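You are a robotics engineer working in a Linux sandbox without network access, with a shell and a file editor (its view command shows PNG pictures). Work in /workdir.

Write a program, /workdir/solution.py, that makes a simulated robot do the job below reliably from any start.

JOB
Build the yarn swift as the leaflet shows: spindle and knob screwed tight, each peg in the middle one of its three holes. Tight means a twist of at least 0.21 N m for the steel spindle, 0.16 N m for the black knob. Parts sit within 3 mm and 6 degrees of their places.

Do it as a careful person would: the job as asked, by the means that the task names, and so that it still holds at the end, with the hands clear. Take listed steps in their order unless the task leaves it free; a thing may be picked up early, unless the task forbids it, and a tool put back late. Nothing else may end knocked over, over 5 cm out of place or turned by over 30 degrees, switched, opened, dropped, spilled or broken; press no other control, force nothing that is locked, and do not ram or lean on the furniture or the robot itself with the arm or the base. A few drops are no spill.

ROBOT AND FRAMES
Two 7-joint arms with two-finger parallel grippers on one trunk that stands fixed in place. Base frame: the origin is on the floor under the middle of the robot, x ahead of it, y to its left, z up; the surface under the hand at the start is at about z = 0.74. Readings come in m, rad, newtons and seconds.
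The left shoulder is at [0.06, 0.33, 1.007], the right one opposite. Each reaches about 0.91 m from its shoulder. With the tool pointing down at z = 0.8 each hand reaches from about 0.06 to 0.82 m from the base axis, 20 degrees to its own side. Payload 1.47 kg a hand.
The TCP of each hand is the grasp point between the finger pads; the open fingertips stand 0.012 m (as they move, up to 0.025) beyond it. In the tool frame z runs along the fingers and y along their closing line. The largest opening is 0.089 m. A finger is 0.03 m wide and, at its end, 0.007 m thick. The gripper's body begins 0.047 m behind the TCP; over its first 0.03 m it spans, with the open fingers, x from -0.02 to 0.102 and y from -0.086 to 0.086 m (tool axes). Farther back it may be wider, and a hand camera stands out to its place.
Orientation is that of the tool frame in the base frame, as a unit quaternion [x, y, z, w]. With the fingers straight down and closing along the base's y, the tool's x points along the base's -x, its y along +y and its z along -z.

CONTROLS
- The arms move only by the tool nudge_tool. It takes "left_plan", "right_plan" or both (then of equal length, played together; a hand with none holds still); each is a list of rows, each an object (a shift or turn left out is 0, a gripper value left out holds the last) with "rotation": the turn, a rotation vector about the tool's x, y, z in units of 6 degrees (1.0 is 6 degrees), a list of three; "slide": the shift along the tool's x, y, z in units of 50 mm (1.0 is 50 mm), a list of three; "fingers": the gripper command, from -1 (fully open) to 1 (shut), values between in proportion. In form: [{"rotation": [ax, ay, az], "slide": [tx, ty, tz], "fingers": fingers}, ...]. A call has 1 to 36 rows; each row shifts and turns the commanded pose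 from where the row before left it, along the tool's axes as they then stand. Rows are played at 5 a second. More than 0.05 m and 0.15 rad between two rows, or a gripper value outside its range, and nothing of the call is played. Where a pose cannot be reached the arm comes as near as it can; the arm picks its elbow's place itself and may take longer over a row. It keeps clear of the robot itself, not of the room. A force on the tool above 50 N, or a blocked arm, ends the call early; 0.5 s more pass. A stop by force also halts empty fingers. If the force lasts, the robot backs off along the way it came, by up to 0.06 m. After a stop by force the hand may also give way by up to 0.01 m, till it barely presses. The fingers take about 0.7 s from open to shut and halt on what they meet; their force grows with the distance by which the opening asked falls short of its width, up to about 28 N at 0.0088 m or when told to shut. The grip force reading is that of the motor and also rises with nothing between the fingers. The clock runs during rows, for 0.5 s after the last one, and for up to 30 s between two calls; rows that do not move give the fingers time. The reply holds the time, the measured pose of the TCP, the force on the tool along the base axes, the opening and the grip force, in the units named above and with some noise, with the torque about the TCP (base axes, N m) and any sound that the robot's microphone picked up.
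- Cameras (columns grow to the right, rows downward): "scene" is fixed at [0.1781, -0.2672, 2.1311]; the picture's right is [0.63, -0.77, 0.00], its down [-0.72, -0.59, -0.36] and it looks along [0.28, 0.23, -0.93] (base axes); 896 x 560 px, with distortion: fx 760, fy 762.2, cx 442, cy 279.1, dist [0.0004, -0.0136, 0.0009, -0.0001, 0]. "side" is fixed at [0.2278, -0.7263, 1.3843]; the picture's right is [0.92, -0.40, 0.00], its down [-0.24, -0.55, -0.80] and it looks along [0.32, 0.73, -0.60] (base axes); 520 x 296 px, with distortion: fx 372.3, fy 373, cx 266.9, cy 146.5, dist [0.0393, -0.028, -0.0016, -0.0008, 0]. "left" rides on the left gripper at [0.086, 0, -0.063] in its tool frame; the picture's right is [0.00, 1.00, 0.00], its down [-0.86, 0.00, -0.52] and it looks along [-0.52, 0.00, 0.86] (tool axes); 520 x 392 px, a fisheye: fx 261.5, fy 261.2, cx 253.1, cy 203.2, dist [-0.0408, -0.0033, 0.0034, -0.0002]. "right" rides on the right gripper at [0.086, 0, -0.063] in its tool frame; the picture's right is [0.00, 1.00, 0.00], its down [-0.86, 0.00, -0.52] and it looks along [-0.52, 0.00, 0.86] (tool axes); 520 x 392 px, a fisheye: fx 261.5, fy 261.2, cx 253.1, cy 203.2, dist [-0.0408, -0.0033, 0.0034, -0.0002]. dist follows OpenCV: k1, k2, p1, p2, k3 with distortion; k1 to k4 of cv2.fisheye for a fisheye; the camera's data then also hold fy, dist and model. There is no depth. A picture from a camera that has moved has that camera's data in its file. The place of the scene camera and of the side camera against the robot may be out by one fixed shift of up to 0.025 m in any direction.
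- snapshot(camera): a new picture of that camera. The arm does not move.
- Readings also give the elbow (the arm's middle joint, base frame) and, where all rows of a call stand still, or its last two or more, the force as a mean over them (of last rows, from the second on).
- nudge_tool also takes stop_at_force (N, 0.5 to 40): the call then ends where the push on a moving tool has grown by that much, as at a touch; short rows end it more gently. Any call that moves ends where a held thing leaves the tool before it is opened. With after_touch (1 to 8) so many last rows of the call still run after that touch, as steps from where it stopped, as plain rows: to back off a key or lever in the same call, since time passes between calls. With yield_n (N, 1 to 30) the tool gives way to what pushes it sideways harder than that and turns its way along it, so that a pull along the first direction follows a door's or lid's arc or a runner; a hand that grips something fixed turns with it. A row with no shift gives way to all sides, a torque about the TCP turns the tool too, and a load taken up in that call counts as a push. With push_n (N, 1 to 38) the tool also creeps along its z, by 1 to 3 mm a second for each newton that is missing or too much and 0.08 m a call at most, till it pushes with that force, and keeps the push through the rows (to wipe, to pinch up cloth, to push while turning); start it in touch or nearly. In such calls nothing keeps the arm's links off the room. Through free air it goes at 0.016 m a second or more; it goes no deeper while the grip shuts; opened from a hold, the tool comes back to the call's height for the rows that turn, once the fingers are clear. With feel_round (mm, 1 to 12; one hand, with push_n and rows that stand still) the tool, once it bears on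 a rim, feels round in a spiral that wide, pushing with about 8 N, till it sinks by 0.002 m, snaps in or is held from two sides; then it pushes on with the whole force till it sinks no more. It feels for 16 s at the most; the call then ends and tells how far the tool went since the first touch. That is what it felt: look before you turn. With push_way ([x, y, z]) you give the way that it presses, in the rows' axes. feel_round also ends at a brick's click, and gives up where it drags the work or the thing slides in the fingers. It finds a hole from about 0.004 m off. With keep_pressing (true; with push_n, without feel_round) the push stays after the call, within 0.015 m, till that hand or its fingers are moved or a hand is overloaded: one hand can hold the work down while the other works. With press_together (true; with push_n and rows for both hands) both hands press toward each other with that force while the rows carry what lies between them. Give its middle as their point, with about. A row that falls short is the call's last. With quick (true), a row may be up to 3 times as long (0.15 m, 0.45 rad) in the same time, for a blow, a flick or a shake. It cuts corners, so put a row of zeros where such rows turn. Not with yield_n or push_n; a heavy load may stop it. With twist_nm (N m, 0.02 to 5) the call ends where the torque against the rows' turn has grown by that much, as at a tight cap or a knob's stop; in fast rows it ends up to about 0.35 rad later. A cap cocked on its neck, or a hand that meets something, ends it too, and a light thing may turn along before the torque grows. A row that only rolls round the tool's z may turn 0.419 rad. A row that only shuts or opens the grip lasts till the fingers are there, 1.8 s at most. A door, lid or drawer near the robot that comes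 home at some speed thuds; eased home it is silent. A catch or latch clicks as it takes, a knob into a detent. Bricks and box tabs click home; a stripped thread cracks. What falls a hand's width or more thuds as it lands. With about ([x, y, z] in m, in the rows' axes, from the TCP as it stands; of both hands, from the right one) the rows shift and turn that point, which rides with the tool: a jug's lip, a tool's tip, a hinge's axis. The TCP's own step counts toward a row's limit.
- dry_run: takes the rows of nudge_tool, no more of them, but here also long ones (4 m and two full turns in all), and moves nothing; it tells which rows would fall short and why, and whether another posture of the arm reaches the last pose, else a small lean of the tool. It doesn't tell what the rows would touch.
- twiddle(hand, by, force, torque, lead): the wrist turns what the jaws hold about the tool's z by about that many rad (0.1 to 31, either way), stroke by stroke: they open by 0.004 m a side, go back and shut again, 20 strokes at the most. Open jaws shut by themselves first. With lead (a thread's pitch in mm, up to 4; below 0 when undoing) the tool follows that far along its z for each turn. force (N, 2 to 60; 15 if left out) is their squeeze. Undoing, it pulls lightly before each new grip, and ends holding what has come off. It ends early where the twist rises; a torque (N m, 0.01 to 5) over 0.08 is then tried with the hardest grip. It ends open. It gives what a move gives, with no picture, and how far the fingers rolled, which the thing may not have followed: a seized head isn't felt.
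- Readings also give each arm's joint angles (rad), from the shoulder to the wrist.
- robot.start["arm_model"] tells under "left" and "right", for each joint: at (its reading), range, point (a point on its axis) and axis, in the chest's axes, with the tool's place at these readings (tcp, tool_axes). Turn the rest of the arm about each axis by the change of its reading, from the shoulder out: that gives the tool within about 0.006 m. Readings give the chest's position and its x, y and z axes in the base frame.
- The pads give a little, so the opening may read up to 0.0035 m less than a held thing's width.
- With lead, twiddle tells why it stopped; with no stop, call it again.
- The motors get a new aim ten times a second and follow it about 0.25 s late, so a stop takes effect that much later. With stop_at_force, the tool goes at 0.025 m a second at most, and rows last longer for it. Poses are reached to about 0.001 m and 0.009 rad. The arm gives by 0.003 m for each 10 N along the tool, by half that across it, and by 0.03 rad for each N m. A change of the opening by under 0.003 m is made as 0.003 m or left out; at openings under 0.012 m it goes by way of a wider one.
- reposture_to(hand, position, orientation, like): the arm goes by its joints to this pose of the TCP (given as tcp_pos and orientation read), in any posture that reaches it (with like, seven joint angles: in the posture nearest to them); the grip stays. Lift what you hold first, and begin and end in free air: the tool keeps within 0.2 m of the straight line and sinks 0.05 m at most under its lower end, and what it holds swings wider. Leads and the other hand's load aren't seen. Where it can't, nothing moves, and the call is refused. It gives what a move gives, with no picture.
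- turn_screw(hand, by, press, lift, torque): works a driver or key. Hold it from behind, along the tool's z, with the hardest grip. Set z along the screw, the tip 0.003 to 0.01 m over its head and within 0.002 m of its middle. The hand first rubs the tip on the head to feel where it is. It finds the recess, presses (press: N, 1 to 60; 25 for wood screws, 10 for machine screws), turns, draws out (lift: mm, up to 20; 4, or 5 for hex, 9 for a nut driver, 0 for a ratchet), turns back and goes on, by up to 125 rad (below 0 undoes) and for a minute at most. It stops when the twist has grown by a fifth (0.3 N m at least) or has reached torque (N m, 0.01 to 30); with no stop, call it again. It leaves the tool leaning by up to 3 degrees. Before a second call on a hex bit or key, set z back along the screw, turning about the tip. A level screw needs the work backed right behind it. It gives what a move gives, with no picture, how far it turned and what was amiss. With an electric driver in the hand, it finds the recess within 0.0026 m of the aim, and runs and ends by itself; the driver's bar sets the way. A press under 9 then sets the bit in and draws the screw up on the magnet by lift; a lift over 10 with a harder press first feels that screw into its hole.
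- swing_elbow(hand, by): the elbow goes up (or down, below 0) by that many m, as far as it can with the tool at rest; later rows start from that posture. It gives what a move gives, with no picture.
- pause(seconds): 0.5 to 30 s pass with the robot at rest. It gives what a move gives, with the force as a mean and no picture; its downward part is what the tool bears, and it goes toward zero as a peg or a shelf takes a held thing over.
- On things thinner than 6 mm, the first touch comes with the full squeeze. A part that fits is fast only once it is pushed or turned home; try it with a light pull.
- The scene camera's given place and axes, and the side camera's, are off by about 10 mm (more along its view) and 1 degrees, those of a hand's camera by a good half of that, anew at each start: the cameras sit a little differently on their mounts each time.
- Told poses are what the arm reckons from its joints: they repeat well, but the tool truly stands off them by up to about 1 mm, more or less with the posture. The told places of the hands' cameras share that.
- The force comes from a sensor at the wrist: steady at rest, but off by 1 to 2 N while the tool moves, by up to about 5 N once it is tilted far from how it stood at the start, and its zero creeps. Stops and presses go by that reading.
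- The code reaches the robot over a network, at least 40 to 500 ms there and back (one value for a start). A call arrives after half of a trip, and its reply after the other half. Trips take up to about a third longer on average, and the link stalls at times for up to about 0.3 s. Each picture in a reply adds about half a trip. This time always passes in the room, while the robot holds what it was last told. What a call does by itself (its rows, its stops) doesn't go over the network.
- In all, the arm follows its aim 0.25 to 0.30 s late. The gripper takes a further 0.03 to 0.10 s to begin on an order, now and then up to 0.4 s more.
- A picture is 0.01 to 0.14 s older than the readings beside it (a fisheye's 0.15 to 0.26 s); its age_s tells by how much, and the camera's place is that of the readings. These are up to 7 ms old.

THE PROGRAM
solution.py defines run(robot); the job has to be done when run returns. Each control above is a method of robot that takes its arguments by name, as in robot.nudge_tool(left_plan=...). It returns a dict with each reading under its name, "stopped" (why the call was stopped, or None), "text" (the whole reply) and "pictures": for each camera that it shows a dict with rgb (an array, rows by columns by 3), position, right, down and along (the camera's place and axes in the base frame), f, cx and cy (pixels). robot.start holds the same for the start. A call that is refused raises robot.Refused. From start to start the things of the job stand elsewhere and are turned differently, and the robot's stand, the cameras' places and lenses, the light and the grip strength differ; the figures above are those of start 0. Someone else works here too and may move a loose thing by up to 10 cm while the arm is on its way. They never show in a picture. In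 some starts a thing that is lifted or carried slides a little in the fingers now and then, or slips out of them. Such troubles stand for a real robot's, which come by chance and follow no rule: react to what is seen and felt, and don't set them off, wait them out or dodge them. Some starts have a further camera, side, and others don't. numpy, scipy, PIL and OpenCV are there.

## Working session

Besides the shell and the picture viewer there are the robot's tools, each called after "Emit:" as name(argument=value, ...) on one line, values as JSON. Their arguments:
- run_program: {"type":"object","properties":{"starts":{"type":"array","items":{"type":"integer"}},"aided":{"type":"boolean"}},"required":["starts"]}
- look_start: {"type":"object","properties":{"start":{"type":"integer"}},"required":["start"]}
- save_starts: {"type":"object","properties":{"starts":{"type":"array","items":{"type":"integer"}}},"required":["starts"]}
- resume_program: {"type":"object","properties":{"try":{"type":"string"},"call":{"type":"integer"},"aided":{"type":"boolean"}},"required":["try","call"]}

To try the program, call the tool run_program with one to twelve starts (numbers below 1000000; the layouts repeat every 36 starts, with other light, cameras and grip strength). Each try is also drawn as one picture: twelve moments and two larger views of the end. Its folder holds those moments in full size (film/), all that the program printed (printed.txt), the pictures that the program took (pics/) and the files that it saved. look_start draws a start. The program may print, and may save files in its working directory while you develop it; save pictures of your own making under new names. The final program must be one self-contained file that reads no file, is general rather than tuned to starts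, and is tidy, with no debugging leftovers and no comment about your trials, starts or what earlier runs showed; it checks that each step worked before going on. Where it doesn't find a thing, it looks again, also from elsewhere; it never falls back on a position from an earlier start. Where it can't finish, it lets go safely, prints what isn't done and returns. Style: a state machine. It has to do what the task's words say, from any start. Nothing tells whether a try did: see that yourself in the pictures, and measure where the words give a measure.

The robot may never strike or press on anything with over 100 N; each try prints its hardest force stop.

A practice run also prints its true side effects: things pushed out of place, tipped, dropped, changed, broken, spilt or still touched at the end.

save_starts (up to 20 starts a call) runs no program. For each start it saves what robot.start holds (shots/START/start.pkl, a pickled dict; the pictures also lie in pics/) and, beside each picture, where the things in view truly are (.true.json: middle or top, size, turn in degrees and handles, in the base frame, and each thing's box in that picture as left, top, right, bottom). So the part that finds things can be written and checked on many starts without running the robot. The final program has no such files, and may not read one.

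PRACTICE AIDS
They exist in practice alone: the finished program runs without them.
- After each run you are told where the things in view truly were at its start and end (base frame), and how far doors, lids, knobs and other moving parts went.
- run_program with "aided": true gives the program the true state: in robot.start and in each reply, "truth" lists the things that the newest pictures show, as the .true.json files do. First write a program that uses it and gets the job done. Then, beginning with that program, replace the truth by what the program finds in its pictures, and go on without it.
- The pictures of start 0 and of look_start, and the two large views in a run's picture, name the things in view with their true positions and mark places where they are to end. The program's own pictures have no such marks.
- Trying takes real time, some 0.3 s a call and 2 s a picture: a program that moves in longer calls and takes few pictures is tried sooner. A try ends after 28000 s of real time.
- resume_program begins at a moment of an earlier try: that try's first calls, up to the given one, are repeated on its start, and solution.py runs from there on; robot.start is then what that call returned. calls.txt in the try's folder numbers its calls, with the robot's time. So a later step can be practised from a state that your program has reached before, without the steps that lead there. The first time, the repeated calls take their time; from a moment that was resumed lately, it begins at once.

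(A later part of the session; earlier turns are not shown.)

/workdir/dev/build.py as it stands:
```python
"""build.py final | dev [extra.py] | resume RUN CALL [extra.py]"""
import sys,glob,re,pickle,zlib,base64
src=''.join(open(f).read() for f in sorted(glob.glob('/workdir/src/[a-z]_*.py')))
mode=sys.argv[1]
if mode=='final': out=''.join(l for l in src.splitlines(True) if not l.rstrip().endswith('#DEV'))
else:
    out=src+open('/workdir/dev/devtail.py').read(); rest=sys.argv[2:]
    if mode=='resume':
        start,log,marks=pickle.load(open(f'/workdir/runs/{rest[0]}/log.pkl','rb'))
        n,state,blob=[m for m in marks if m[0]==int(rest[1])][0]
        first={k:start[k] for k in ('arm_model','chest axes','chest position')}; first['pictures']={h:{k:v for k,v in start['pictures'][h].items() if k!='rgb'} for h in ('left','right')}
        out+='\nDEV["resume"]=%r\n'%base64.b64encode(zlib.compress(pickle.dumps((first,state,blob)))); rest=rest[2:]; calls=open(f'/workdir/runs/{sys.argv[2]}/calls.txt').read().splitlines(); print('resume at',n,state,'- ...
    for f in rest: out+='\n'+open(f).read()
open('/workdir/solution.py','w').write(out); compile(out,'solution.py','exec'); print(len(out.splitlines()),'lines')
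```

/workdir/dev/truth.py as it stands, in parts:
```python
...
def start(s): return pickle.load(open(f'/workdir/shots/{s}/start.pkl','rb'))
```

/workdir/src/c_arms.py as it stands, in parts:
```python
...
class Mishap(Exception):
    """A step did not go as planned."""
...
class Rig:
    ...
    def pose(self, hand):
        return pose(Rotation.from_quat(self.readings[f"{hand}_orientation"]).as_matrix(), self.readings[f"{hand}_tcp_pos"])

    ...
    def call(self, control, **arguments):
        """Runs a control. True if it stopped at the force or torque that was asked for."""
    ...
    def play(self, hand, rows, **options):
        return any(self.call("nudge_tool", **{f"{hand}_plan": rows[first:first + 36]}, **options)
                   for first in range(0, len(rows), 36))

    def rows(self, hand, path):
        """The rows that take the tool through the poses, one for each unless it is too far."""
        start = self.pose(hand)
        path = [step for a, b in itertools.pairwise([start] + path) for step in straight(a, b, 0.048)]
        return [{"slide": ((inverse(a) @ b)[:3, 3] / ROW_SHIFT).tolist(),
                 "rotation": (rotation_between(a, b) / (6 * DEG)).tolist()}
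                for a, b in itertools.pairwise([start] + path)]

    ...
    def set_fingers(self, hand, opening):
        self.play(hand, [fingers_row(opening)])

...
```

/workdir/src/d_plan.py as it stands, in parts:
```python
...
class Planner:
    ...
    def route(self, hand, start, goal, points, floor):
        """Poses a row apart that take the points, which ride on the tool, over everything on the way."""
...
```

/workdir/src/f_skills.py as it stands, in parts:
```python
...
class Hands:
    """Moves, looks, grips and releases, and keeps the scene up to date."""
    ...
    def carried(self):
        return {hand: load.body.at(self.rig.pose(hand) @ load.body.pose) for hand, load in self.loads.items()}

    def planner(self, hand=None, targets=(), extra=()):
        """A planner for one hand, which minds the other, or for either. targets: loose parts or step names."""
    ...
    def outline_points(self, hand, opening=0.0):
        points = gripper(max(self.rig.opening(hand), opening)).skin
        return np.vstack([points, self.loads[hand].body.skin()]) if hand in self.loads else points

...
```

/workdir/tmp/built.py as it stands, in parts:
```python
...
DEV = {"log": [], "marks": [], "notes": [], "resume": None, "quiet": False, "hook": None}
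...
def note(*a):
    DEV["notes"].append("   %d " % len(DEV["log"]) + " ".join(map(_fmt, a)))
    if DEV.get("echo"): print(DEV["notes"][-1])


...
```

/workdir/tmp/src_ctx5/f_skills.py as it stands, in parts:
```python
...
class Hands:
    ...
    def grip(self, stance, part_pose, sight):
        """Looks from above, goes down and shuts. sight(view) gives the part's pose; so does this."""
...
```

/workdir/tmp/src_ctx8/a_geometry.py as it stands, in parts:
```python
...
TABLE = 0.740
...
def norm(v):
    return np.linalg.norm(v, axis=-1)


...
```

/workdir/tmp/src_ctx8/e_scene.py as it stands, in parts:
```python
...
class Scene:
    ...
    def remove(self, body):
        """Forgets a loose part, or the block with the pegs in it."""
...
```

```bash
cd /workdir && grep -H "left the tool\|heard" runs/0{1[5-9],2*}_start*/notes.txt | cut -c1-220 | head; echo; python3 - <<'E'
import glob,re
for f in sorted(glob.glob('/workdir/runs/02[589]_start*/notes.txt')):
    st=''; out=[]
    for l in open(f):
        if re.match(r'\d+ t=',l): st=' '.join(l.split()[2:])
        m=re.match(r'\s+(\d+) load (\d) \[(.*?)\] \[(.*?)\] (\S+) (\d+)',l)
        if m:
            d=[float(x) for x in m[3].split()]; r=[float(x) for x in m[4].split()]
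            if max(map(abs,d))>2.0 or max(map(abs,r))>2.5 or float(m[5])<0.6: out.append(f'{st}@{m[1]} v{m[2]} d{d} r{r} s{m[5]}')
        if 'gauge' in l or 'MISHAP' in l and 'reach its' not in l: out.append(st+' '+l.strip())
    print(f.split('/')[-2], '\n     '.join(out))
E
```

```text
runs/025_start2/notes.txt:   78 !! stopped in row 4 (left hand): the held thing left the tool; the commanded pose is now the measured one
runs/025_start2/notes.txt:   78 MISHAP stopped in row 4 (left hand): the held thing left the tool; the commanded pose is now the measured one
runs/025_start5/notes.txt:   40 !! heard: thud, thud, thud, thud
runs/025_start7/notes.txt:   217 !! stopped in row 5 (right hand): the held thing left the tool; the commanded pose is now the measured one
runs/025_start7/notes.txt:   217 MISHAP stopped in row 5 (right hand): the held thing left the tool; the commanded pose is now the measured one
runs/025_start7/notes.txt:   229 !! heard: thud
runs/025_start7/notes.txt:   229 !! stopped in row 7 (right hand): the held thing left the tool; the commanded pose is now the measured one
runs/025_start7/notes.txt:   229 MISHAP stopped in row 7 (right hand): the held thing left the tool; the commanded pose is now the measured one
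runs/028_start20/notes.txt:   431 !! heard: thud

025_start1 TIGHTEN spindle 117 MISHAP reposture_to was refused: it found no way there; nothing moved
     TIGHTEN spindle 134 MISHAP stopped in row 11 (left hand): the arm was blocked (arm near the other arm); the commanded pose is now the measured one
     TIGHTEN spindle 151 MISHAP stopped in row 11 (left hand): the arm was blocked (arm near the other arm); the commanded pose is now the measured one
     TIGHTEN spindle 168 MISHAP stopped in row 11 (left hand): the arm was blocked (arm near the other arm); the commanded pose is now the measured one
     TIGHTEN spindle 185 MISHAP stopped in row 12 (left hand): the arm was blocked (arm near the other arm); the commanded pose is now the measured one
     TIGHTEN spindle 204 MISHAP reposture_to was refused: it found no way there; nothing moved
     TIGHTEN spindle 223 MISHAP reposture_to was refused: it found no way there; nothing moved
025_start2 CLEAR_WAY beech foot 43 MISHAP the walnut arm is not where it was
     FETCH spindle 78 MISHAP stopped in row 4 (left hand): the held thing left the tool; the commanded pose is now the measured one
     MOUNT spindle 128 MISHAP it does not go home
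     MOUNT spindle 161 MISHAP it does not go home
     FETCH spindle 173 MISHAP the spindle is not where it was
     TIGHTEN knob 457 MISHAP the swift is not where it was
     SEARCH knob 462 MISHAP reposture_to was refused: it found no way there; nothing moved
     SEARCH knob 467 MISHAP reposture_to was refused: it found no way there; nothing moved
025_start3 TIGHTEN knob 305 MISHAP the swift is not where it was
025_start4 TIGHTEN knob 525 MISHAP the swift is not where it was
     TIGHTEN knob 585 MISHAP the swift is not where it was
     TIGHTEN knob 647 MISHAP the swift is not where it was
     TIGHTEN knob 706 MISHAP the swift is not where it was
     TIGHTEN knob 767 MISHAP the swift is not where it was
     TURN_ARMS peg 2 1059 MISHAP the swift is not where it was
     MOUNT peg 1 1084 MISHAP the swift is not where it was
     MOUNT peg 1 1097 MISHAP the swift is not where it was
     TURN_ARMS peg 4 1229 MISHAP the fingers did not close on the part
025_start5 MOUNT walnut arm 215 MISHAP the swift is not where it was
025_start7 CLEAR_WAY beech foot 35 MISHAP the fingers did not close on the part
     MOUNT upper ring 217 MISHAP stopped in row 5 (right hand): the held thing left the tool; the commanded pose is now the measured one
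     MOUNT upper ring 229 MISHAP stopped in row 7 (right hand): the held thing left the tool; the commanded pose is now the measured one
     TIGHTEN knob 339 MISHAP the swift is not where it was
     TIGHTEN knob 402 MISHAP the swift is not where it was
     TIGHTEN knob 465 MISHAP the swift is not where it was
     TIGHTEN knob 527 MISHAP the swift is not where it was
     TIGHTEN knob 628 MISHAP the swift is not where it was
     TIGHTEN knob 691 MISHAP the swift is not where it was
     MOUNT peg 1 791 MISHAP the swift is not where it was
     MOUNT peg 1 804 MISHAP the swift is not where it was
     MOUNT peg 2 852 MISHAP the swift is not where it was
     MOUNT peg 2 865 MISHAP the swift is not where it was
     MOUNT peg 3 910 MISHAP the swift is not where it was
028_start1 MOUNT walnut arm 212 MISHAP it does not go home
     TURN_ARMS peg 1 306 MISHAP the swift is not where it was
028_start11 
028_start14 FETCH walnut foot 52 MISHAP there is no way to grip the walnut foot
     FETCH walnut foot 59 MISHAP there is no way to grip the walnut foot
     FETCH walnut foot 66 MISHAP there is no way to grip the walnut foot
     FETCH walnut foot 73 MISHAP there is no way to grip the walnut foot
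     FETCH walnut foot 80 MISHAP there is no way to grip the walnut foot
     FETCH walnut foot 87 MISHAP there is no way to grip the walnut foot
     FETCH walnut foot 94 MISHAP there is no way to grip the walnut foot
     FETCH walnut foot 101 MISHAP there is no way to grip the walnut foot
     FETCH walnut foot 108 MISHAP there is no way to grip the walnut foot
     FETCH walnut foot 115 MISHAP there is no way to grip the walnut foot
028_start2 MOUNT spindle 124 MISHAP it does not go home
028_start20 MOUNT beech arm 191 MISHAP it does not go home
     MOUNT beech arm 224 MISHAP it does not go home
     MOUNT beech arm 257 MISHAP it does not go home
     MOUNT upper ring 300 MISHAP the ring is askew in the fingers
     MOUNT peg 2 406 MISHAP nudge_tool was refused: row 1 steps farther than a row can; nothing moved
     CHECK peg 2 440 MISHAP the peg 2 is not at its place
     FETCH peg 2 449 MISHAP there is no way to grip the peg
     FETCH peg 2 456 MISHAP there is no way to grip the peg
     FETCH peg 2 463 MISHAP there is no way to grip the peg
     FETCH peg 2 470 MISHAP there is no way to grip the peg
     FETCH peg 2 477 MISHAP there is no way to grip the peg
     FETCH peg 2 484 MISHAP there is no way to grip the peg
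     FETCH peg 2 491 MISHAP there is no way to grip the peg
     FETCH peg 2 498 MISHAP there is no way to grip the peg
028_start34 MOUNT spindle 114 MISHAP its thread has not caught
     MOUNT spindle 126 MISHAP the swift is not where it was
     SEARCH spindle 139 MISHAP the spindle does not come to rest on the table there
     SEARCH spindle 152 MISHAP the spindle does not come to rest on the table there
     SEARCH spindle 165 MISHAP the spindle does not come to rest on the table there
     SEARCH spindle 178 MISHAP the spindle does not come to rest on the table there
     SEARCH spindle 191 MISHAP the spindle does not come to rest on the table there
     SEARCH spindle 204 MISHAP the spindle does not come to rest on the table there
     SEARCH spindle 217 MISHAP the spindle does not come to rest on the table there
     SEARCH spindle 230 MISHAP the spindle does not come to rest on the table there
028_start5 
028_start8 
029_start10 
029_start13 
029_start14 FETCH walnut foot@58 v1 d[-0.04, -1.2, -3.0] r[0.17, -0.14, 0.07] s0.85
029_start15 HAND_OVER spindle@74 v2 d[-2.7, -0.37, 3.7] r[0.76, -7.0, 0.04] s0.83
     MOUNT spacer@137 v1 d[2.9, 0.12, 0.1] r[0.05, -0.1, 0.0] s0.98
029_start20 FETCH walnut arm 175 MISHAP the walnut arm is not where it was
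029_start34 
029_start6 
029_start9 FETCH walnut foot 65 MISHAP the walnut foot is not where it was
```

```bash
cd /workdir && cat > dev/mkdrop.py <<'E'
"""mkdrop.py: writes tmp/drop.py, a DEV hook that lets parts fall on the way. PLAN: start -> [(step or kind, state, fraction)]"""
import pickle,sys,numpy as np
PLAN=eval(open(sys.argv[1]).read())
keys={tuple(np.round(pickle.load(open(f'/workdir/shots/{n}/start.pkl','rb'))['left_tcp_pos'],3).tolist()):v for n,v in PLAN.items()}
open('/workdir/tmp/drop.py','w').write('''
_PLANS=%r
_travel=Hands.travel
def _hook(b,state):
    DEV["state"]=state.name
    if "plan" not in DEV:
        p=np.array(b.rig.robot.start["left_tcp_pos"]); k=min(_PLANS,key=lambda k:norm(p-k)); DEV["plan"]=list(_PLANS[k]) if norm(p-k)<0.003 else []
DEV["hook"]=_hook
def _dropping(self,hand,goal,opening=None,rest=0):
    for f in DEV.get("plan",[]):
        if hand in self.loads and f[0] in (self.step.name,self.step.kind) and f[1]==DEV["state"] and self.loads[hand].body.kind==self.step.kind:
            DEV["plan"].remove(f); rig=self.rig; start=rig.pose(hand)
            path=self.planner(hand).route(hand,start,goal,self.outline_points(hand),TABLE+0.04)
            far=np.array([norm((p-start)[:2,3]) for p in path]); k=int(np.argmax(far>=f[2]*far.max()))
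            self.parked.discard(hand)
            rig.play(hand,rig.rows(hand,path[:k+1]))
            note("DROP",f,self.carried()[hand].middle*1000); print("(test drop)",f)
            rig.set_fingers(hand,self.loads[hand].grip.width+0.012); rig.call("pause",seconds=0.5); rig.set_fingers(hand,0.0)
            raise Mishap("the held thing left the tool (test)")
    return _travel(self,hand,goal,opening,rest)
Hands.travel=_dropping
'''%keys)
E
cat > tmp/plan1.txt <<'E'
{1:[("spindle","MOUNT",0.6),("lower ring","MOUNT",0.5),("peg","MOUNT",0.4)],
 2:[("walnut foot","MOUNT",0.5),("spacer","MOUNT",0.9),("knob","MOUNT",0.5),("peg","MOUNT",0.8)],
 5:[("beech arm","MOUNT",0.5),("upper ring","MOUNT",0.95),("peg","MOUNT",0.2)],
 8:[("walnut arm","MOUNT",0.6),("knob","MOUNT",0.95),("peg","MOUNT",0.6)],
 16:[("walnut foot","MOUNT",0.9),("spindle","MOUNT",0.95),("peg","MOUNT",0.95)],
 17:[("beech arm","MOUNT",0.85),("lower ring","MOUNT",0.95),("peg","MOUNT",0.5)],
 20:[("spacer","MOUNT",0.4),("peg","MOUNT",0.05)],
 21:[("spindle","HAND_OVER",0.5),("walnut arm","MOUNT",0.9),("peg","MOUNT",0.3)]}
E
ls shots | tr '\n' ' '; python3 dev/mkdrop.py tmp/plan1.txt && python3 dev/build.py dev tmp/drop.py && cd dev && timeout 300 python3 plansim.py 20 | tail -2
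```

```text
0 1 10 11 12 13 14 15 16 17 18 19 2 20 21 22 23 24 25 26 27 28 29 3 30 31 32 33 34 35 4 5 6 7 8 9 2604 lines
knob: tightened with 1.00 N m
20 [ 0.48 -0.07] ASIDE(walnut arm 2.6 g0.0) befo:l3.0 wafo:l4.2 g8 o38 c3.4 H0.81 sp:r8.7 sp:r4.4 lori:l3.6 bear:l3.6 waar:l3.3 upri:r6.3 ASIDE(knob 7.5 g1.8) kn:l3.8 pe1:l3.0 pe2:l2.5 pe3:l2.4 pe4:l2.5 | T 3.94 37; T 4.47 37; walnut left 1.95 -90.00; beech left 1.95 -90.00; walnut left 1.95 -90.00; beech left 2.07 -90.00 18s
```

Emit:
run_program(starts=[1,2,5,8,16,17,20,21], aided=true)

```text
start 1: the program ran to its end; ended at 603 s after 204 calls; force stops 0; side effects: none; picture: runs/030_start1/film.png
truly, at the start (base frame, m): beech foot middle [0.702, -0.083, 0.753], turned -75.0 degrees; walnut foot middle [0.534, 0.129, 0.753], turned 54.0 degrees; beech arm middle [0.482, 0.463, 0.749], turned -177.0 degrees; walnut arm middle [0.409, -0.017, 0.749], turned -177.0 degrees; wooden spacer middle [0.723, 0.178, 0.753], turned 39.0 degrees; brass bearing ring middle [0.542, -0.184, 0.744], turned -145.0 degrees; brass bearing ring middle [0.418, -0.194, 0.744], turned -107.0 degrees; wooden peg middle [0.543, 0.328, 0.798], turned 107.0 degrees; wooden peg middle [0.558, 0.28, 0.798], turned 107.0 degrees; wooden peg middle [0.591, 0.343, 0.798], turned 107.0 degrees; wooden peg middle [0.605, 0.295, 0.798], turned 107.0 degrees; steel spindle middle [0.756, 0.416, 0.751], turned -78.0 degrees; black knob middle [0.553, -0.261, 0.75], turned 56.0 degrees; peg block middle [0.598, 0.319, 0.753], turned -73.0 degrees
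truly, at the end (base frame, m): beech foot middle [0.54, -0.02, 0.753], turned -125.0 degrees; walnut foot middle [0.54, -0.021, 0.753], turned -34.0 degrees; beech arm middle [0.482, 0.463, 0.749], turned -177.0 degrees; walnut arm middle [0.305, -0.021, 0.749], turned -90.0 degrees; wooden spacer middle [0.723, 0.178, 0.753], turned 39.0 degrees; brass bearing ring middle [0.542, -0.184, 0.744], turned -145.0 degrees; brass bearing ring middle [0.418, -0.194, 0.744], turned -107.0 degrees; wooden peg middle [0.543, 0.328, 0.798], turned 107.0 degrees; wooden peg middle [0.558, 0.28, 0.798], turned 107.0 degrees; wooden peg middle [0.591, 0.343, 0.798], turned 107.0 degrees; wooden peg middle [0.605, 0.295, 0.798], turned 107.0 degrees; steel spindle middle [0.367, 0.188, 0.751], turned 49.0 degrees; black knob middle [0.553, -0.261, 0.75], turned 56.0 degrees; peg block middle [0.598, 0.319, 0.753], turned -73.0 degrees; starched round mat middle [0.625, 0.72, 0.788], turned -79.0 degrees
(test drop) ('spindle', 'MOUNT', 0.6)
spindle: the held thing left the tool (test)
spindle: the fingers did not close on the part
spindle: the fingers did not close on the part
spindle: the spindle is not where it was
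spindle: the spindle is not where it was
spindle: the spindle is not where it was
spindle: the spindle is not where it was
spindle: the fingers did not close on the part
spindle: the spindle is not where it was
spindle: the fingers did not close on the part
Not done: spindle not fitted; spacer not fitted; lower ring not fitted; beech arm not fitted; walnut arm not fitted; upper ring not fitted; knob not fitted; peg 1 not fitted; peg 2 not fitted; peg 3 not fitted; peg 4 not fitted
calls 204 real 517

start 2: the program ran to its end; ended at 670 s after 235 calls; force stops 0; side effects: none; picture: runs/030_start2/film.png
truly, at the start (base frame, m): beech foot middle [0.667, -0.077, 0.753], turned 139.0 degrees; walnut foot middle [0.751, -0.417, 0.753], turned 18.0 degrees; beech arm middle [0.465, 0.116, 0.749], turned 108.0 degrees; walnut arm middle [0.385, -0.143, 0.749], turned -14.0 degrees; wooden spacer middle [0.643, -0.195, 0.753], turned 60.0 degrees; brass bearing ring middle [0.63, -0.299, 0.744], turned 8.0 degrees; brass bearing ring middle [0.492, -0.359, 0.744], turned -158.0 degrees; wooden peg middle [0.595, 0.18, 0.798], turned 90.0 degrees; wooden peg middle [0.595, 0.13, 0.798], turned 90.0 degrees; wooden peg middle [0.645, 0.18, 0.798], turned 90.0 degrees; wooden peg middle [0.645, 0.13, 0.798], turned 90.0 degrees; steel spindle middle [0.753, 0.165, 0.751], turned 146.0 degrees; black knob middle [0.523, -0.264, 0.75], turned -79.0 degrees; starched round mat middle [0.625, 0.52, 0.788], turned -79.0 degrees; drying stand middle [0.625, 0.52, 0.763], turned 90.0 degrees
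truly, at the end (base frame, m): beech foot middle [0.492, -0.049, 0.753], turned -143.0 degrees; walnut foot middle [0.492, -0.049, 0.753], turned -52.0 degrees; beech arm middle [0.372, 0.213, 0.749], turned 150.0 degrees; walnut arm middle [0.252, -0.088, 0.749], turned 90.0 degrees; wooden spacer middle [0.535, -0.232, 0.753], turned 41.0 degrees; brass bearing ring middle [0.63, -0.299, 0.744], turned 8.0 degrees; brass bearing ring middle [0.492, -0.359, 0.744], turned -158.0 degrees; wooden peg middle [0.595, 0.18, 0.798], turned 90.0 degrees; wooden peg middle [0.595, 0.13, 0.798], turned 90.0 degrees; wooden peg middle [0.645, 0.18, 0.798], turned 90.0 degrees; wooden peg middle [0.645, 0.13, 0.798], turned 90.0 degrees; steel spindle middle [0.492, -0.049, 0.799], turned 31.0 degrees; black knob middle [0.522, -0.268, 0.75], turned -82.0 degrees; starched round mat middle [0.625, 0.52, 0.788], turned -79.0 degrees
(test drop) ('walnut foot', 'MOUNT', 0.5)
walnut foot: the held thing left the tool (test)
spindle: tightened with 0.29 N m
(test drop) ('spacer', 'MOUNT', 0.9)
spacer: the held thing left the tool (test)
Not found: spacer
Not done: spacer not fitted; lower ring not fitted; beech arm not fitted; walnut arm not fitted; upper ring not fitted; knob not fitted; peg 1 not fitted; peg 2 not fitted; peg 3 not fitted; peg 4 not fitted
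calls 235 real 674

start 5: the program ran to its end; ended at 942 s after 349 calls; force stops 0; side effects: none; picture: runs/030_start5/film.png
truly, at the start (base frame, m): beech foot middle [0.673, 0.071, 0.753], turned 32.0 degrees; walnut foot middle [0.649, -0.039, 0.753], turned 2.0 degrees; beech arm middle [0.391, 0.123, 0.749], turned 100.0 degrees; walnut arm middle [0.5, -0.113, 0.749], turned -86.0 degrees; wooden spacer middle [0.713, -0.096, 0.753], turned 1.0 degrees; brass bearing ring middle [0.765, -0.225, 0.744], turned -39.0 degrees; brass bearing ring middle [0.375, -0.105, 0.744], turned -168.0 degrees; wooden peg middle [0.538, 0.27, 0.798], turned 103.0 degrees; wooden peg middle [0.55, 0.222, 0.798], turned 103.0 degrees; wooden peg middle [0.587, 0.282, 0.798], turned 103.0 degrees; wooden peg middle [0.598, 0.233, 0.798], turned 103.0 degrees; steel spindle middle [0.736, 0.333, 0.751], turned 39.0 degrees; black knob middle [0.604, -0.208, 0.75], turned 50.0 degrees; peg block middle [0.593, 0.257, 0.753], turned -77.0 degrees
truly, at the end (base frame, m): beech foot middle [0.529, -0.131, 0.753], turned -36.0 degrees; walnut foot middle [0.529, -0.131, 0.753], turned 55.0 degrees; beech arm middle [0.528, -0.131, 0.825], turned -171.0 degrees; walnut arm middle [0.528, -0.131, 0.825], turned -81.0 degrees; wooden spacer middle [0.529, -0.131, 0.795], turned 26.0 degrees; brass bearing ring middle [0.529, -0.131, 0.838], turned -37.0 degrees; brass bearing ring middle [0.528, -0.131, 0.812], turned 135.0 degrees; wooden peg middle [0.538, 0.27, 0.798], turned 103.0 degrees; wooden peg middle [0.55, 0.222, 0.798], turned 103.0 degrees; wooden peg middle [0.587, 0.282, 0.798], turned 103.0 degrees; wooden peg middle [0.598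, 0.233, 0.798], turned 103.0 degrees; steel spindle middle [0.529, -0.131, 0.799], turned 47.0 degrees; black knob middle [0.571, 0.103, 0.754], turned 38.0 degrees; peg block middle [0.593, 0.257, 0.753], turned -77.0 degrees; starched round mat middle [0.625, 0.72, 0.788], turned -79.0 degrees
spindle: tightened with 0.32 N m
(test drop) ('beech arm', 'MOUNT', 0.5)
beech arm: the held thing left the tool (test)
walnut arm: the walnut arm is askew in the fingers
walnut arm: the walnut arm is askew in the fingers
walnut arm: the walnut arm is askew in the fingers
walnut arm: the walnut arm is not where it was
(test drop) ('upper ring', 'MOUNT', 0.95)
upper ring: the held thing left the tool (test)
Not found: ring
Not done: upper ring not fitted; knob not fitted; peg 1 not fitted; peg 2 not fitted; peg 3 not fitted; peg 4 not fitted
calls 349 real 987

start 8: the program ran to its end; ended at 921 s after 322 calls; force stops 0; side effects: none; picture: runs/030_start8/film.png
truly, at the start (base frame, m): beech foot middle [0.443, 0.155, 0.753], turned 7.0 degrees; walnut foot middle [0.568, -0.15, 0.753], turned -104.0 degrees; beech arm middle [0.385, 0.052, 0.749], turned -3.0 degrees; walnut arm middle [0.495, -0.17, 0.749], turned -90.0 degrees; wooden spacer middle [0.699, -0.178, 0.753], turned 39.0 degrees; brass bearing ring middle [0.419, -0.036, 0.744], turned 120.0 degrees; brass bearing ring middle [0.662, -0.082, 0.744], turned -22.0 degrees; wooden peg middle [0.616, 0.308, 0.798], turned 89.0 degrees; wooden peg middle [0.615, 0.258, 0.798], turned 89.0 degrees; wooden peg middle [0.666, 0.307, 0.798], turned 89.0 degrees; wooden peg middle [0.665, 0.257, 0.798], turned 89.0 degrees; steel spindle middle [0.753, 0.336, 0.751], turned 83.0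 degrees; black knob middle [0.646, -0.245, 0.75], turned 157.0 degrees; peg block middle [0.665, 0.282, 0.753], turned -91.0 degrees
truly, at the end (base frame, m): beech foot middle [0.451, -0.097, 0.753], turned -168.0 degrees; walnut foot middle [0.451, -0.097, 0.753], turned 103.0 degrees; beech arm middle [0.451, -0.096, 0.826], turned 52.0 degrees; walnut arm middle [0.401, 0.037, 0.805], turned -32.0 degrees; wooden spacer middle [0.451, -0.096, 0.795], turned 21.0 degrees; brass bearing ring middle [0.611, 0.086, 0.744], turned 134.0 degrees; brass bearing ring middle [0.451, -0.096, 0.812], turned -56.0 degrees; wooden peg middle [0.616, 0.308, 0.798], turned 89.0 degrees; wooden peg middle [0.615, 0.258, 0.798], turned 89.0 degrees; wooden peg middle [0.666, 0.307, 0.798], turned 89.0 degrees; wooden peg middle [0.665, 0.257, 0.798], turned 89.0 degrees; steel spindle middle [0.451, -0.097, 0.799], turned 7.0 degrees; black knob middle [0.646, -0.245, 0.75], turned 157.0 degrees; starched round mat middle [0.625, 0.62, 0.788], turned -79.0 degrees; drying stand middle [0.625, 0.62, 0.763], turned 90.0 degrees; peg block middle [0.665, 0.282, 0.753], turned -91.0 degrees
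spindle: it does not get tight
spindle: tightened with 0.24 N m
(test drop) ('walnut arm', 'MOUNT', 0.6)
walnut arm: the held thing left the tool (test)
Not found: walnut arm
Not done: walnut arm not fitted; upper ring not fitted; knob not fitted; peg 1 not fitted; peg 2 not fitted; peg 3 not fitted; peg 4 not fitted
calls 322 real 1104

start 16: the program ran to its end; ended at 656 s after 211 calls; force stops 0; side effects: none; picture: runs/030_start16/film.png
truly, at the start (base frame, m): beech foot middle [0.386, 0.128, 0.753], turned -76.0 degrees; walnut foot middle [0.709, -0.142, 0.753], turned -30.0 degrees; beech arm middle [0.488, 0.271, 0.749], turned 88.0 degrees; walnut arm middle [0.422, -0.134, 0.749], turned 144.0 degrees; wooden spacer middle [0.679, 0.02, 0.753], turned -171.0 degrees; brass bearing ring middle [0.761, -0.301, 0.744], turned 118.0 degrees; brass bearing ring middle [0.676, -0.259, 0.744], turned 147.0 degrees; wooden peg middle [0.651, 0.274, 0.798], turned 128.0 degrees; wooden peg middle [0.682, 0.235, 0.798], turned 128.0 degrees; wooden peg middle [0.691, 0.305, 0.798], turned 128.0 degrees; wooden peg middle [0.722, 0.266, 0.798], turned 128.0 degrees; steel spindle middle [0.75, 0.091, 0.751], turned -57.0 degrees; black knob middle [0.574, -0.292, 0.75], turned -111.0 degrees; starched round mat middle [0.675, 0.62, 0.788], turned -79.0 degrees; drying stand middle [0.675, 0.62, 0.763], turned 90.0 degrees
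truly, at the end (base frame, m): beech foot middle [0.36, 0.013, 0.764], turned -119.0 degrees; walnut foot middle [0.36, 0.013, 0.764], turned -29.0 degrees; beech arm middle [0.488, 0.271, 0.749], turned 88.0 degrees; walnut arm middle [0.422, -0.134, 0.749], turned 144.0 degrees; wooden spacer middle [0.679, 0.02, 0.753], turned -171.0 degrees; brass bearing ring middle [0.761, -0.301, 0.744], turned 118.0 degrees; brass bearing ring middle [0.676, -0.259, 0.744], turned 147.0 degrees; wooden peg middle [0.651, 0.274, 0.798], turned 128.0 degrees; wooden peg middle [0.682, 0.235, 0.798], turned 128.0 degrees; wooden peg middle [0.691, 0.305, 0.798], turned 128.0 degrees; wooden peg middle [0.722, 0.266, 0.798], turned 128.0 degrees; steel spindle middle [0.325, 0.091, 0.794], turned -137.0 degrees; black knob middle [0.574, -0.292, 0.75], turned -111.0 degrees; starched round mat middle [0.675, 0.62, 0.788], turned -79.0 degrees; drying stand middle [0.675, 0.62, 0.763], turned 90.0 degrees
beech foot: the beech foot is not where it was
(test drop) ('walnut foot', 'MOUNT', 0.9)
walnut foot: the held thing left the tool (test)
spindle: the spindle is not where it was
(test drop) ('spindle', 'MOUNT', 0.95)
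spindle: the held thing left the tool (test)
spindle: the swift is not where it was
spindle: the spindle does not come to rest on the table there
Not found: swift, spindle
Not done: spindle not fitted; spacer not fitted; lower ring not fitted; beech arm not fitted; walnut arm not fitted; upper ring not fitted; knob not fitted; peg 1 not fitted; peg 2 not fitted; peg 3 not fitted; peg 4 not fitted; the finished swift not found again
calls 211 real 691

start 17: the program ran to its end; ended at 908 s after 345 calls; force stops 0; side effects: none; picture: runs/030_start17/film.png
truly, at the start (base frame, m): beech foot middle [0.672, 0.07, 0.753], turned -98.0 degrees; walnut foot middle [0.401, -0.059, 0.753], turned -105.0 degrees; beech arm middle [0.412, 0.23, 0.749], turned 95.0 degrees; walnut arm middle [0.566, 0.03, 0.749], turned -93.0 degrees; wooden spacer middle [0.48, -0.086, 0.753], turned -4.0 degrees; brass bearing ring middle [0.571, -0.215, 0.744], turned -66.0 degrees; brass bearing ring middle [0.754, -0.072, 0.744], turned -97.0 degrees; wooden peg middle [0.549, 0.314, 0.798], turned 79.0 degrees; wooden peg middle [0.539, 0.265, 0.798], turned 79.0 degrees; wooden peg middle [0.598, 0.304, 0.798], turned 79.0 degrees; wooden peg middle [0.588, 0.255, 0.798], turned 79.0 degrees; steel spindle middle [0.763, 0.369, 0.751], turned -51.0 degrees; black knob middle [0.698, -0.215, 0.75], turned -109.0 degrees; peg block middle [0.593, 0.28, 0.753], turned -101.0 degrees
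truly, at the end (base frame, m): beech foot middle [0.53, -0.031, 0.753], turned -137.0 degrees; walnut foot middle [0.53, -0.031, 0.753], turned 134.0 degrees; beech arm middle [0.488, 0.011, 0.775], turned 92.0 degrees; walnut arm middle [0.537, 0.431, 0.749], turned -15.0 degrees; wooden spacer middle [0.53, -0.031, 0.795], turned -24.0 degrees; brass bearing ring middle [0.531, -0.031, 0.812], turned -35.0 degrees; brass bearing ring middle [0.752, -0.056, 0.752], turned 131.0 degrees; wooden peg middle [0.549, 0.314, 0.798], turned 79.0 degrees; wooden peg middle [0.539, 0.265, 0.798], turned 79.0 degrees; wooden peg middle [0.598, 0.304, 0.798], turned 79.0 degrees; wooden peg middle [0.588, 0.255, 0.798], turned 79.0 degrees; steel spindle middle [0.53, -0.031, 0.799], turned 3.0 degrees; black knob middle [0.698, -0.215, 0.75], turned -109.0 degrees; peg block middle [0.593, 0.28, 0.753], turned -101.0 degrees; starched round mat middle [0.625, 0.62, 0.788], turned -79.0 degrees
spindle: tightened with 0.29 N m
(test drop) ('lower ring', 'MOUNT', 0.95)
lower ring: the held thing left the tool (test)
lower ring: the ring is not where it was
Not found: ring
lower ring: stopped in row 4 (right hand): the held thing left the tool; the commanded pose is now the measured one
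(test drop) ('beech arm', 'MOUNT', 0.85)
beech arm: the held thing left the tool (test)
Not found: beech arm
Not done: beech arm not fitted; walnut arm not fitted; upper ring not fitted; knob not fitted; peg 1 not fitted; peg 2 not fitted; peg 3 not fitted; peg 4 not fitted
calls 345 real 944

start 20: the program ran to its end; ended at 818 s after 367 calls; force stops 0; side effects: none; picture: runs/030_start20/film.png
truly, at the start (base frame, m): beech foot middle [0.679, 0.06, 0.753], turned -177.0 degrees; walnut foot middle [0.605, -0.148, 0.753], turned -71.0 degrees; beech arm middle [0.495, 0.23, 0.749], turned -90.0 degrees; walnut arm middle [0.397, 0.036, 0.749], turned 88.0 degrees; wooden spacer middle [0.747, -0.285, 0.753], turned -126.0 degrees; brass bearing ring middle [0.571, 0.117, 0.744], turned -72.0 degrees; brass bearing ring middle [0.714, -0.025, 0.744], turned 143.0 degrees; wooden peg middle [0.573, 0.269, 0.798], turned 104.0 degrees; wooden peg middle [0.585, 0.22, 0.798], turned 104.0 degrees; wooden peg middle [0.622, 0.281, 0.798], turned 104.0 degrees; wooden peg middle [0.634, 0.232, 0.798], turned 104.0 degrees; steel spindle middle [0.709, 0.212, 0.751], turned -110.0 degrees; black knob middle [0.88, -0.256, 0.75], turned -50.0 degrees; peg block middle [0.628, 0.257, 0.753], turned -76.0 degrees
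truly, at the end (base frame, m): beech foot middle [0.48, -0.067, 0.753], turned 27.0 degrees; walnut foot middle [0.48, -0.068, 0.753], turned -63.0 degrees; beech arm middle [0.495, 0.23, 0.749], turned -90.0 degrees; walnut arm middle [0.393, 0.318, 0.749], turned 90.0 degrees; wooden spacer middle [0.405, 0.089, 0.753], turned -135.0 degrees; brass bearing ring middle [0.571, 0.117, 0.744], turned -72.0 degrees; brass bearing ring middle [0.714, -0.025, 0.744], turned 143.0 degrees; wooden peg middle [0.573, 0.269, 0.798], turned 104.0 degrees; wooden peg middle [0.585, 0.22, 0.798], turned 104.0 degrees; wooden peg middle [0.622, 0.281, 0.798], turned 104.0 degrees; wooden peg middle [0.634, 0.232, 0.798], turned 104.0 degrees; steel spindle middle [0.48, -0.067, 0.799], turned -45.0 degrees; black knob middle [0.88, -0.256, 0.75], turned -50.0 degrees; starched round mat middle [0.625, 0.62, 0.788], turned -79.0 degrees; peg block middle [0.628, 0.257, 0.753], turned -76.0 degrees
spindle: tightened with 0.29 N m
(test drop) ('spacer', 'MOUNT', 0.4)
spacer: the held thing left the tool (test)
spacer: it does not go home
spacer: it does not go home
spacer: the spacer is askew in the fingers
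spacer: the spacer is askew in the fingers
spacer: the spacer is askew in the fingers
spacer: it does not go home
spacer: it does not go home
spacer: it does not go home
spacer: the spacer is not where it was
Not done: spacer not fitted; lower ring not fitted; beech arm not fitted; walnut arm not fitted; upper ring not fitted; knob not fitted; peg 1 not fitted; peg 2 not fitted; peg 3 not fitted; peg 4 not fitted
calls 367 real 1055

start 21: the program ran to its end; ended at 458 s after 176 calls; force stops 0; side effects: none; picture: runs/030_start21/film.png
truly, at the start (base frame, m): beech foot middle [0.612, -0.075, 0.753], turned -51.0 degrees; walnut foot middle [0.66, -0.236, 0.753], turned 165.0 degrees; beech arm middle [0.415, 0.182, 0.749], turned 61.0 degrees; walnut arm middle [0.413, -0.172, 0.749], turned -109.0 degrees; wooden spacer middle [0.639, -0.317, 0.753], turned -176.0 degrees; brass bearing ring middle [0.533, -0.376, 0.744], turned 112.0 degrees; brass bearing ring middle [0.841, -0.354, 0.744], turned -41.0 degrees; wooden peg middle [0.597, 0.191, 0.798], turned 59.0 degrees; wooden peg middle [0.571, 0.148, 0.798], turned 59.0 degrees; wooden peg middle [0.64, 0.165, 0.798], turned 59.0 degrees; wooden peg middle [0.614, 0.123, 0.798], turned 59.0 degrees; steel spindle middle [0.761, 0.253, 0.751], turned 151.0 degrees; black knob middle [0.575, -0.316, 0.75], turned 15.0 degrees; starched round mat middle [0.625, 0.52, 0.788], turned -79.0 degrees; drying stand middle [0.625, 0.52, 0.763], turned 90.0 degrees
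truly, at the end (base frame, m): beech foot middle [0.49, -0.08, 0.753], turned 70.0 degrees; walnut foot middle [0.49, -0.081, 0.753], turned 160.0 degrees; beech arm middle [0.415, 0.182, 0.749], turned 61.0 degrees; walnut arm middle [0.503, 0.391, 0.749], turned -15.0 degrees; wooden spacer middle [0.639, -0.317, 0.753], turned -176.0 degrees; brass bearing ring middle [0.533, -0.376, 0.744], turned 112.0 degrees; brass bearing ring middle [0.841, -0.354, 0.744], turned -41.0 degrees; wooden peg middle [0.597, 0.191, 0.798], turned 59.0 degrees; wooden peg middle [0.571, 0.148, 0.798], turned 78.0 degrees; wooden peg middle [0.64, 0.165, 0.798], turned 59.0 degrees; wooden peg middle [0.614, 0.123, 0.798], turned 59.0 degrees; steel spindle middle [0.544, 0.194, 0.77], turned 149.0 degrees; black knob middle [0.575, -0.316, 0.75], turned 15.0 degrees; starched round mat middle [0.625, 0.52, 0.788], turned -79.0 degrees; drying stand middle [0.625, 0.52, 0.763], turned 90.0 degrees
(test drop) ('spindle', 'HAND_OVER', 0.5)
spindle: the held thing left the tool (test)
spindle: there is no way to grip the spindle
spindle: there is no way to grip the spindle
spindle: there is no way to grip the spindle
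spindle: there is no way to grip the spindle
spindle: there is no way to grip the spindle
spindle: there is no way to grip the spindle
spindle: there is no way to grip the spindle
spindle: there is no way to grip the spindle
spindle: there is no way to grip the spindle
Not done: spindle not fitted; spacer not fitted; lower ring not fitted; beech arm not fitted; walnut arm not fitted; upper ring not fitted; knob not fitted; peg 1 not fitted; peg 2 not fitted; peg 3 not fitted; peg 4 not fitted
calls 176 real 412
```

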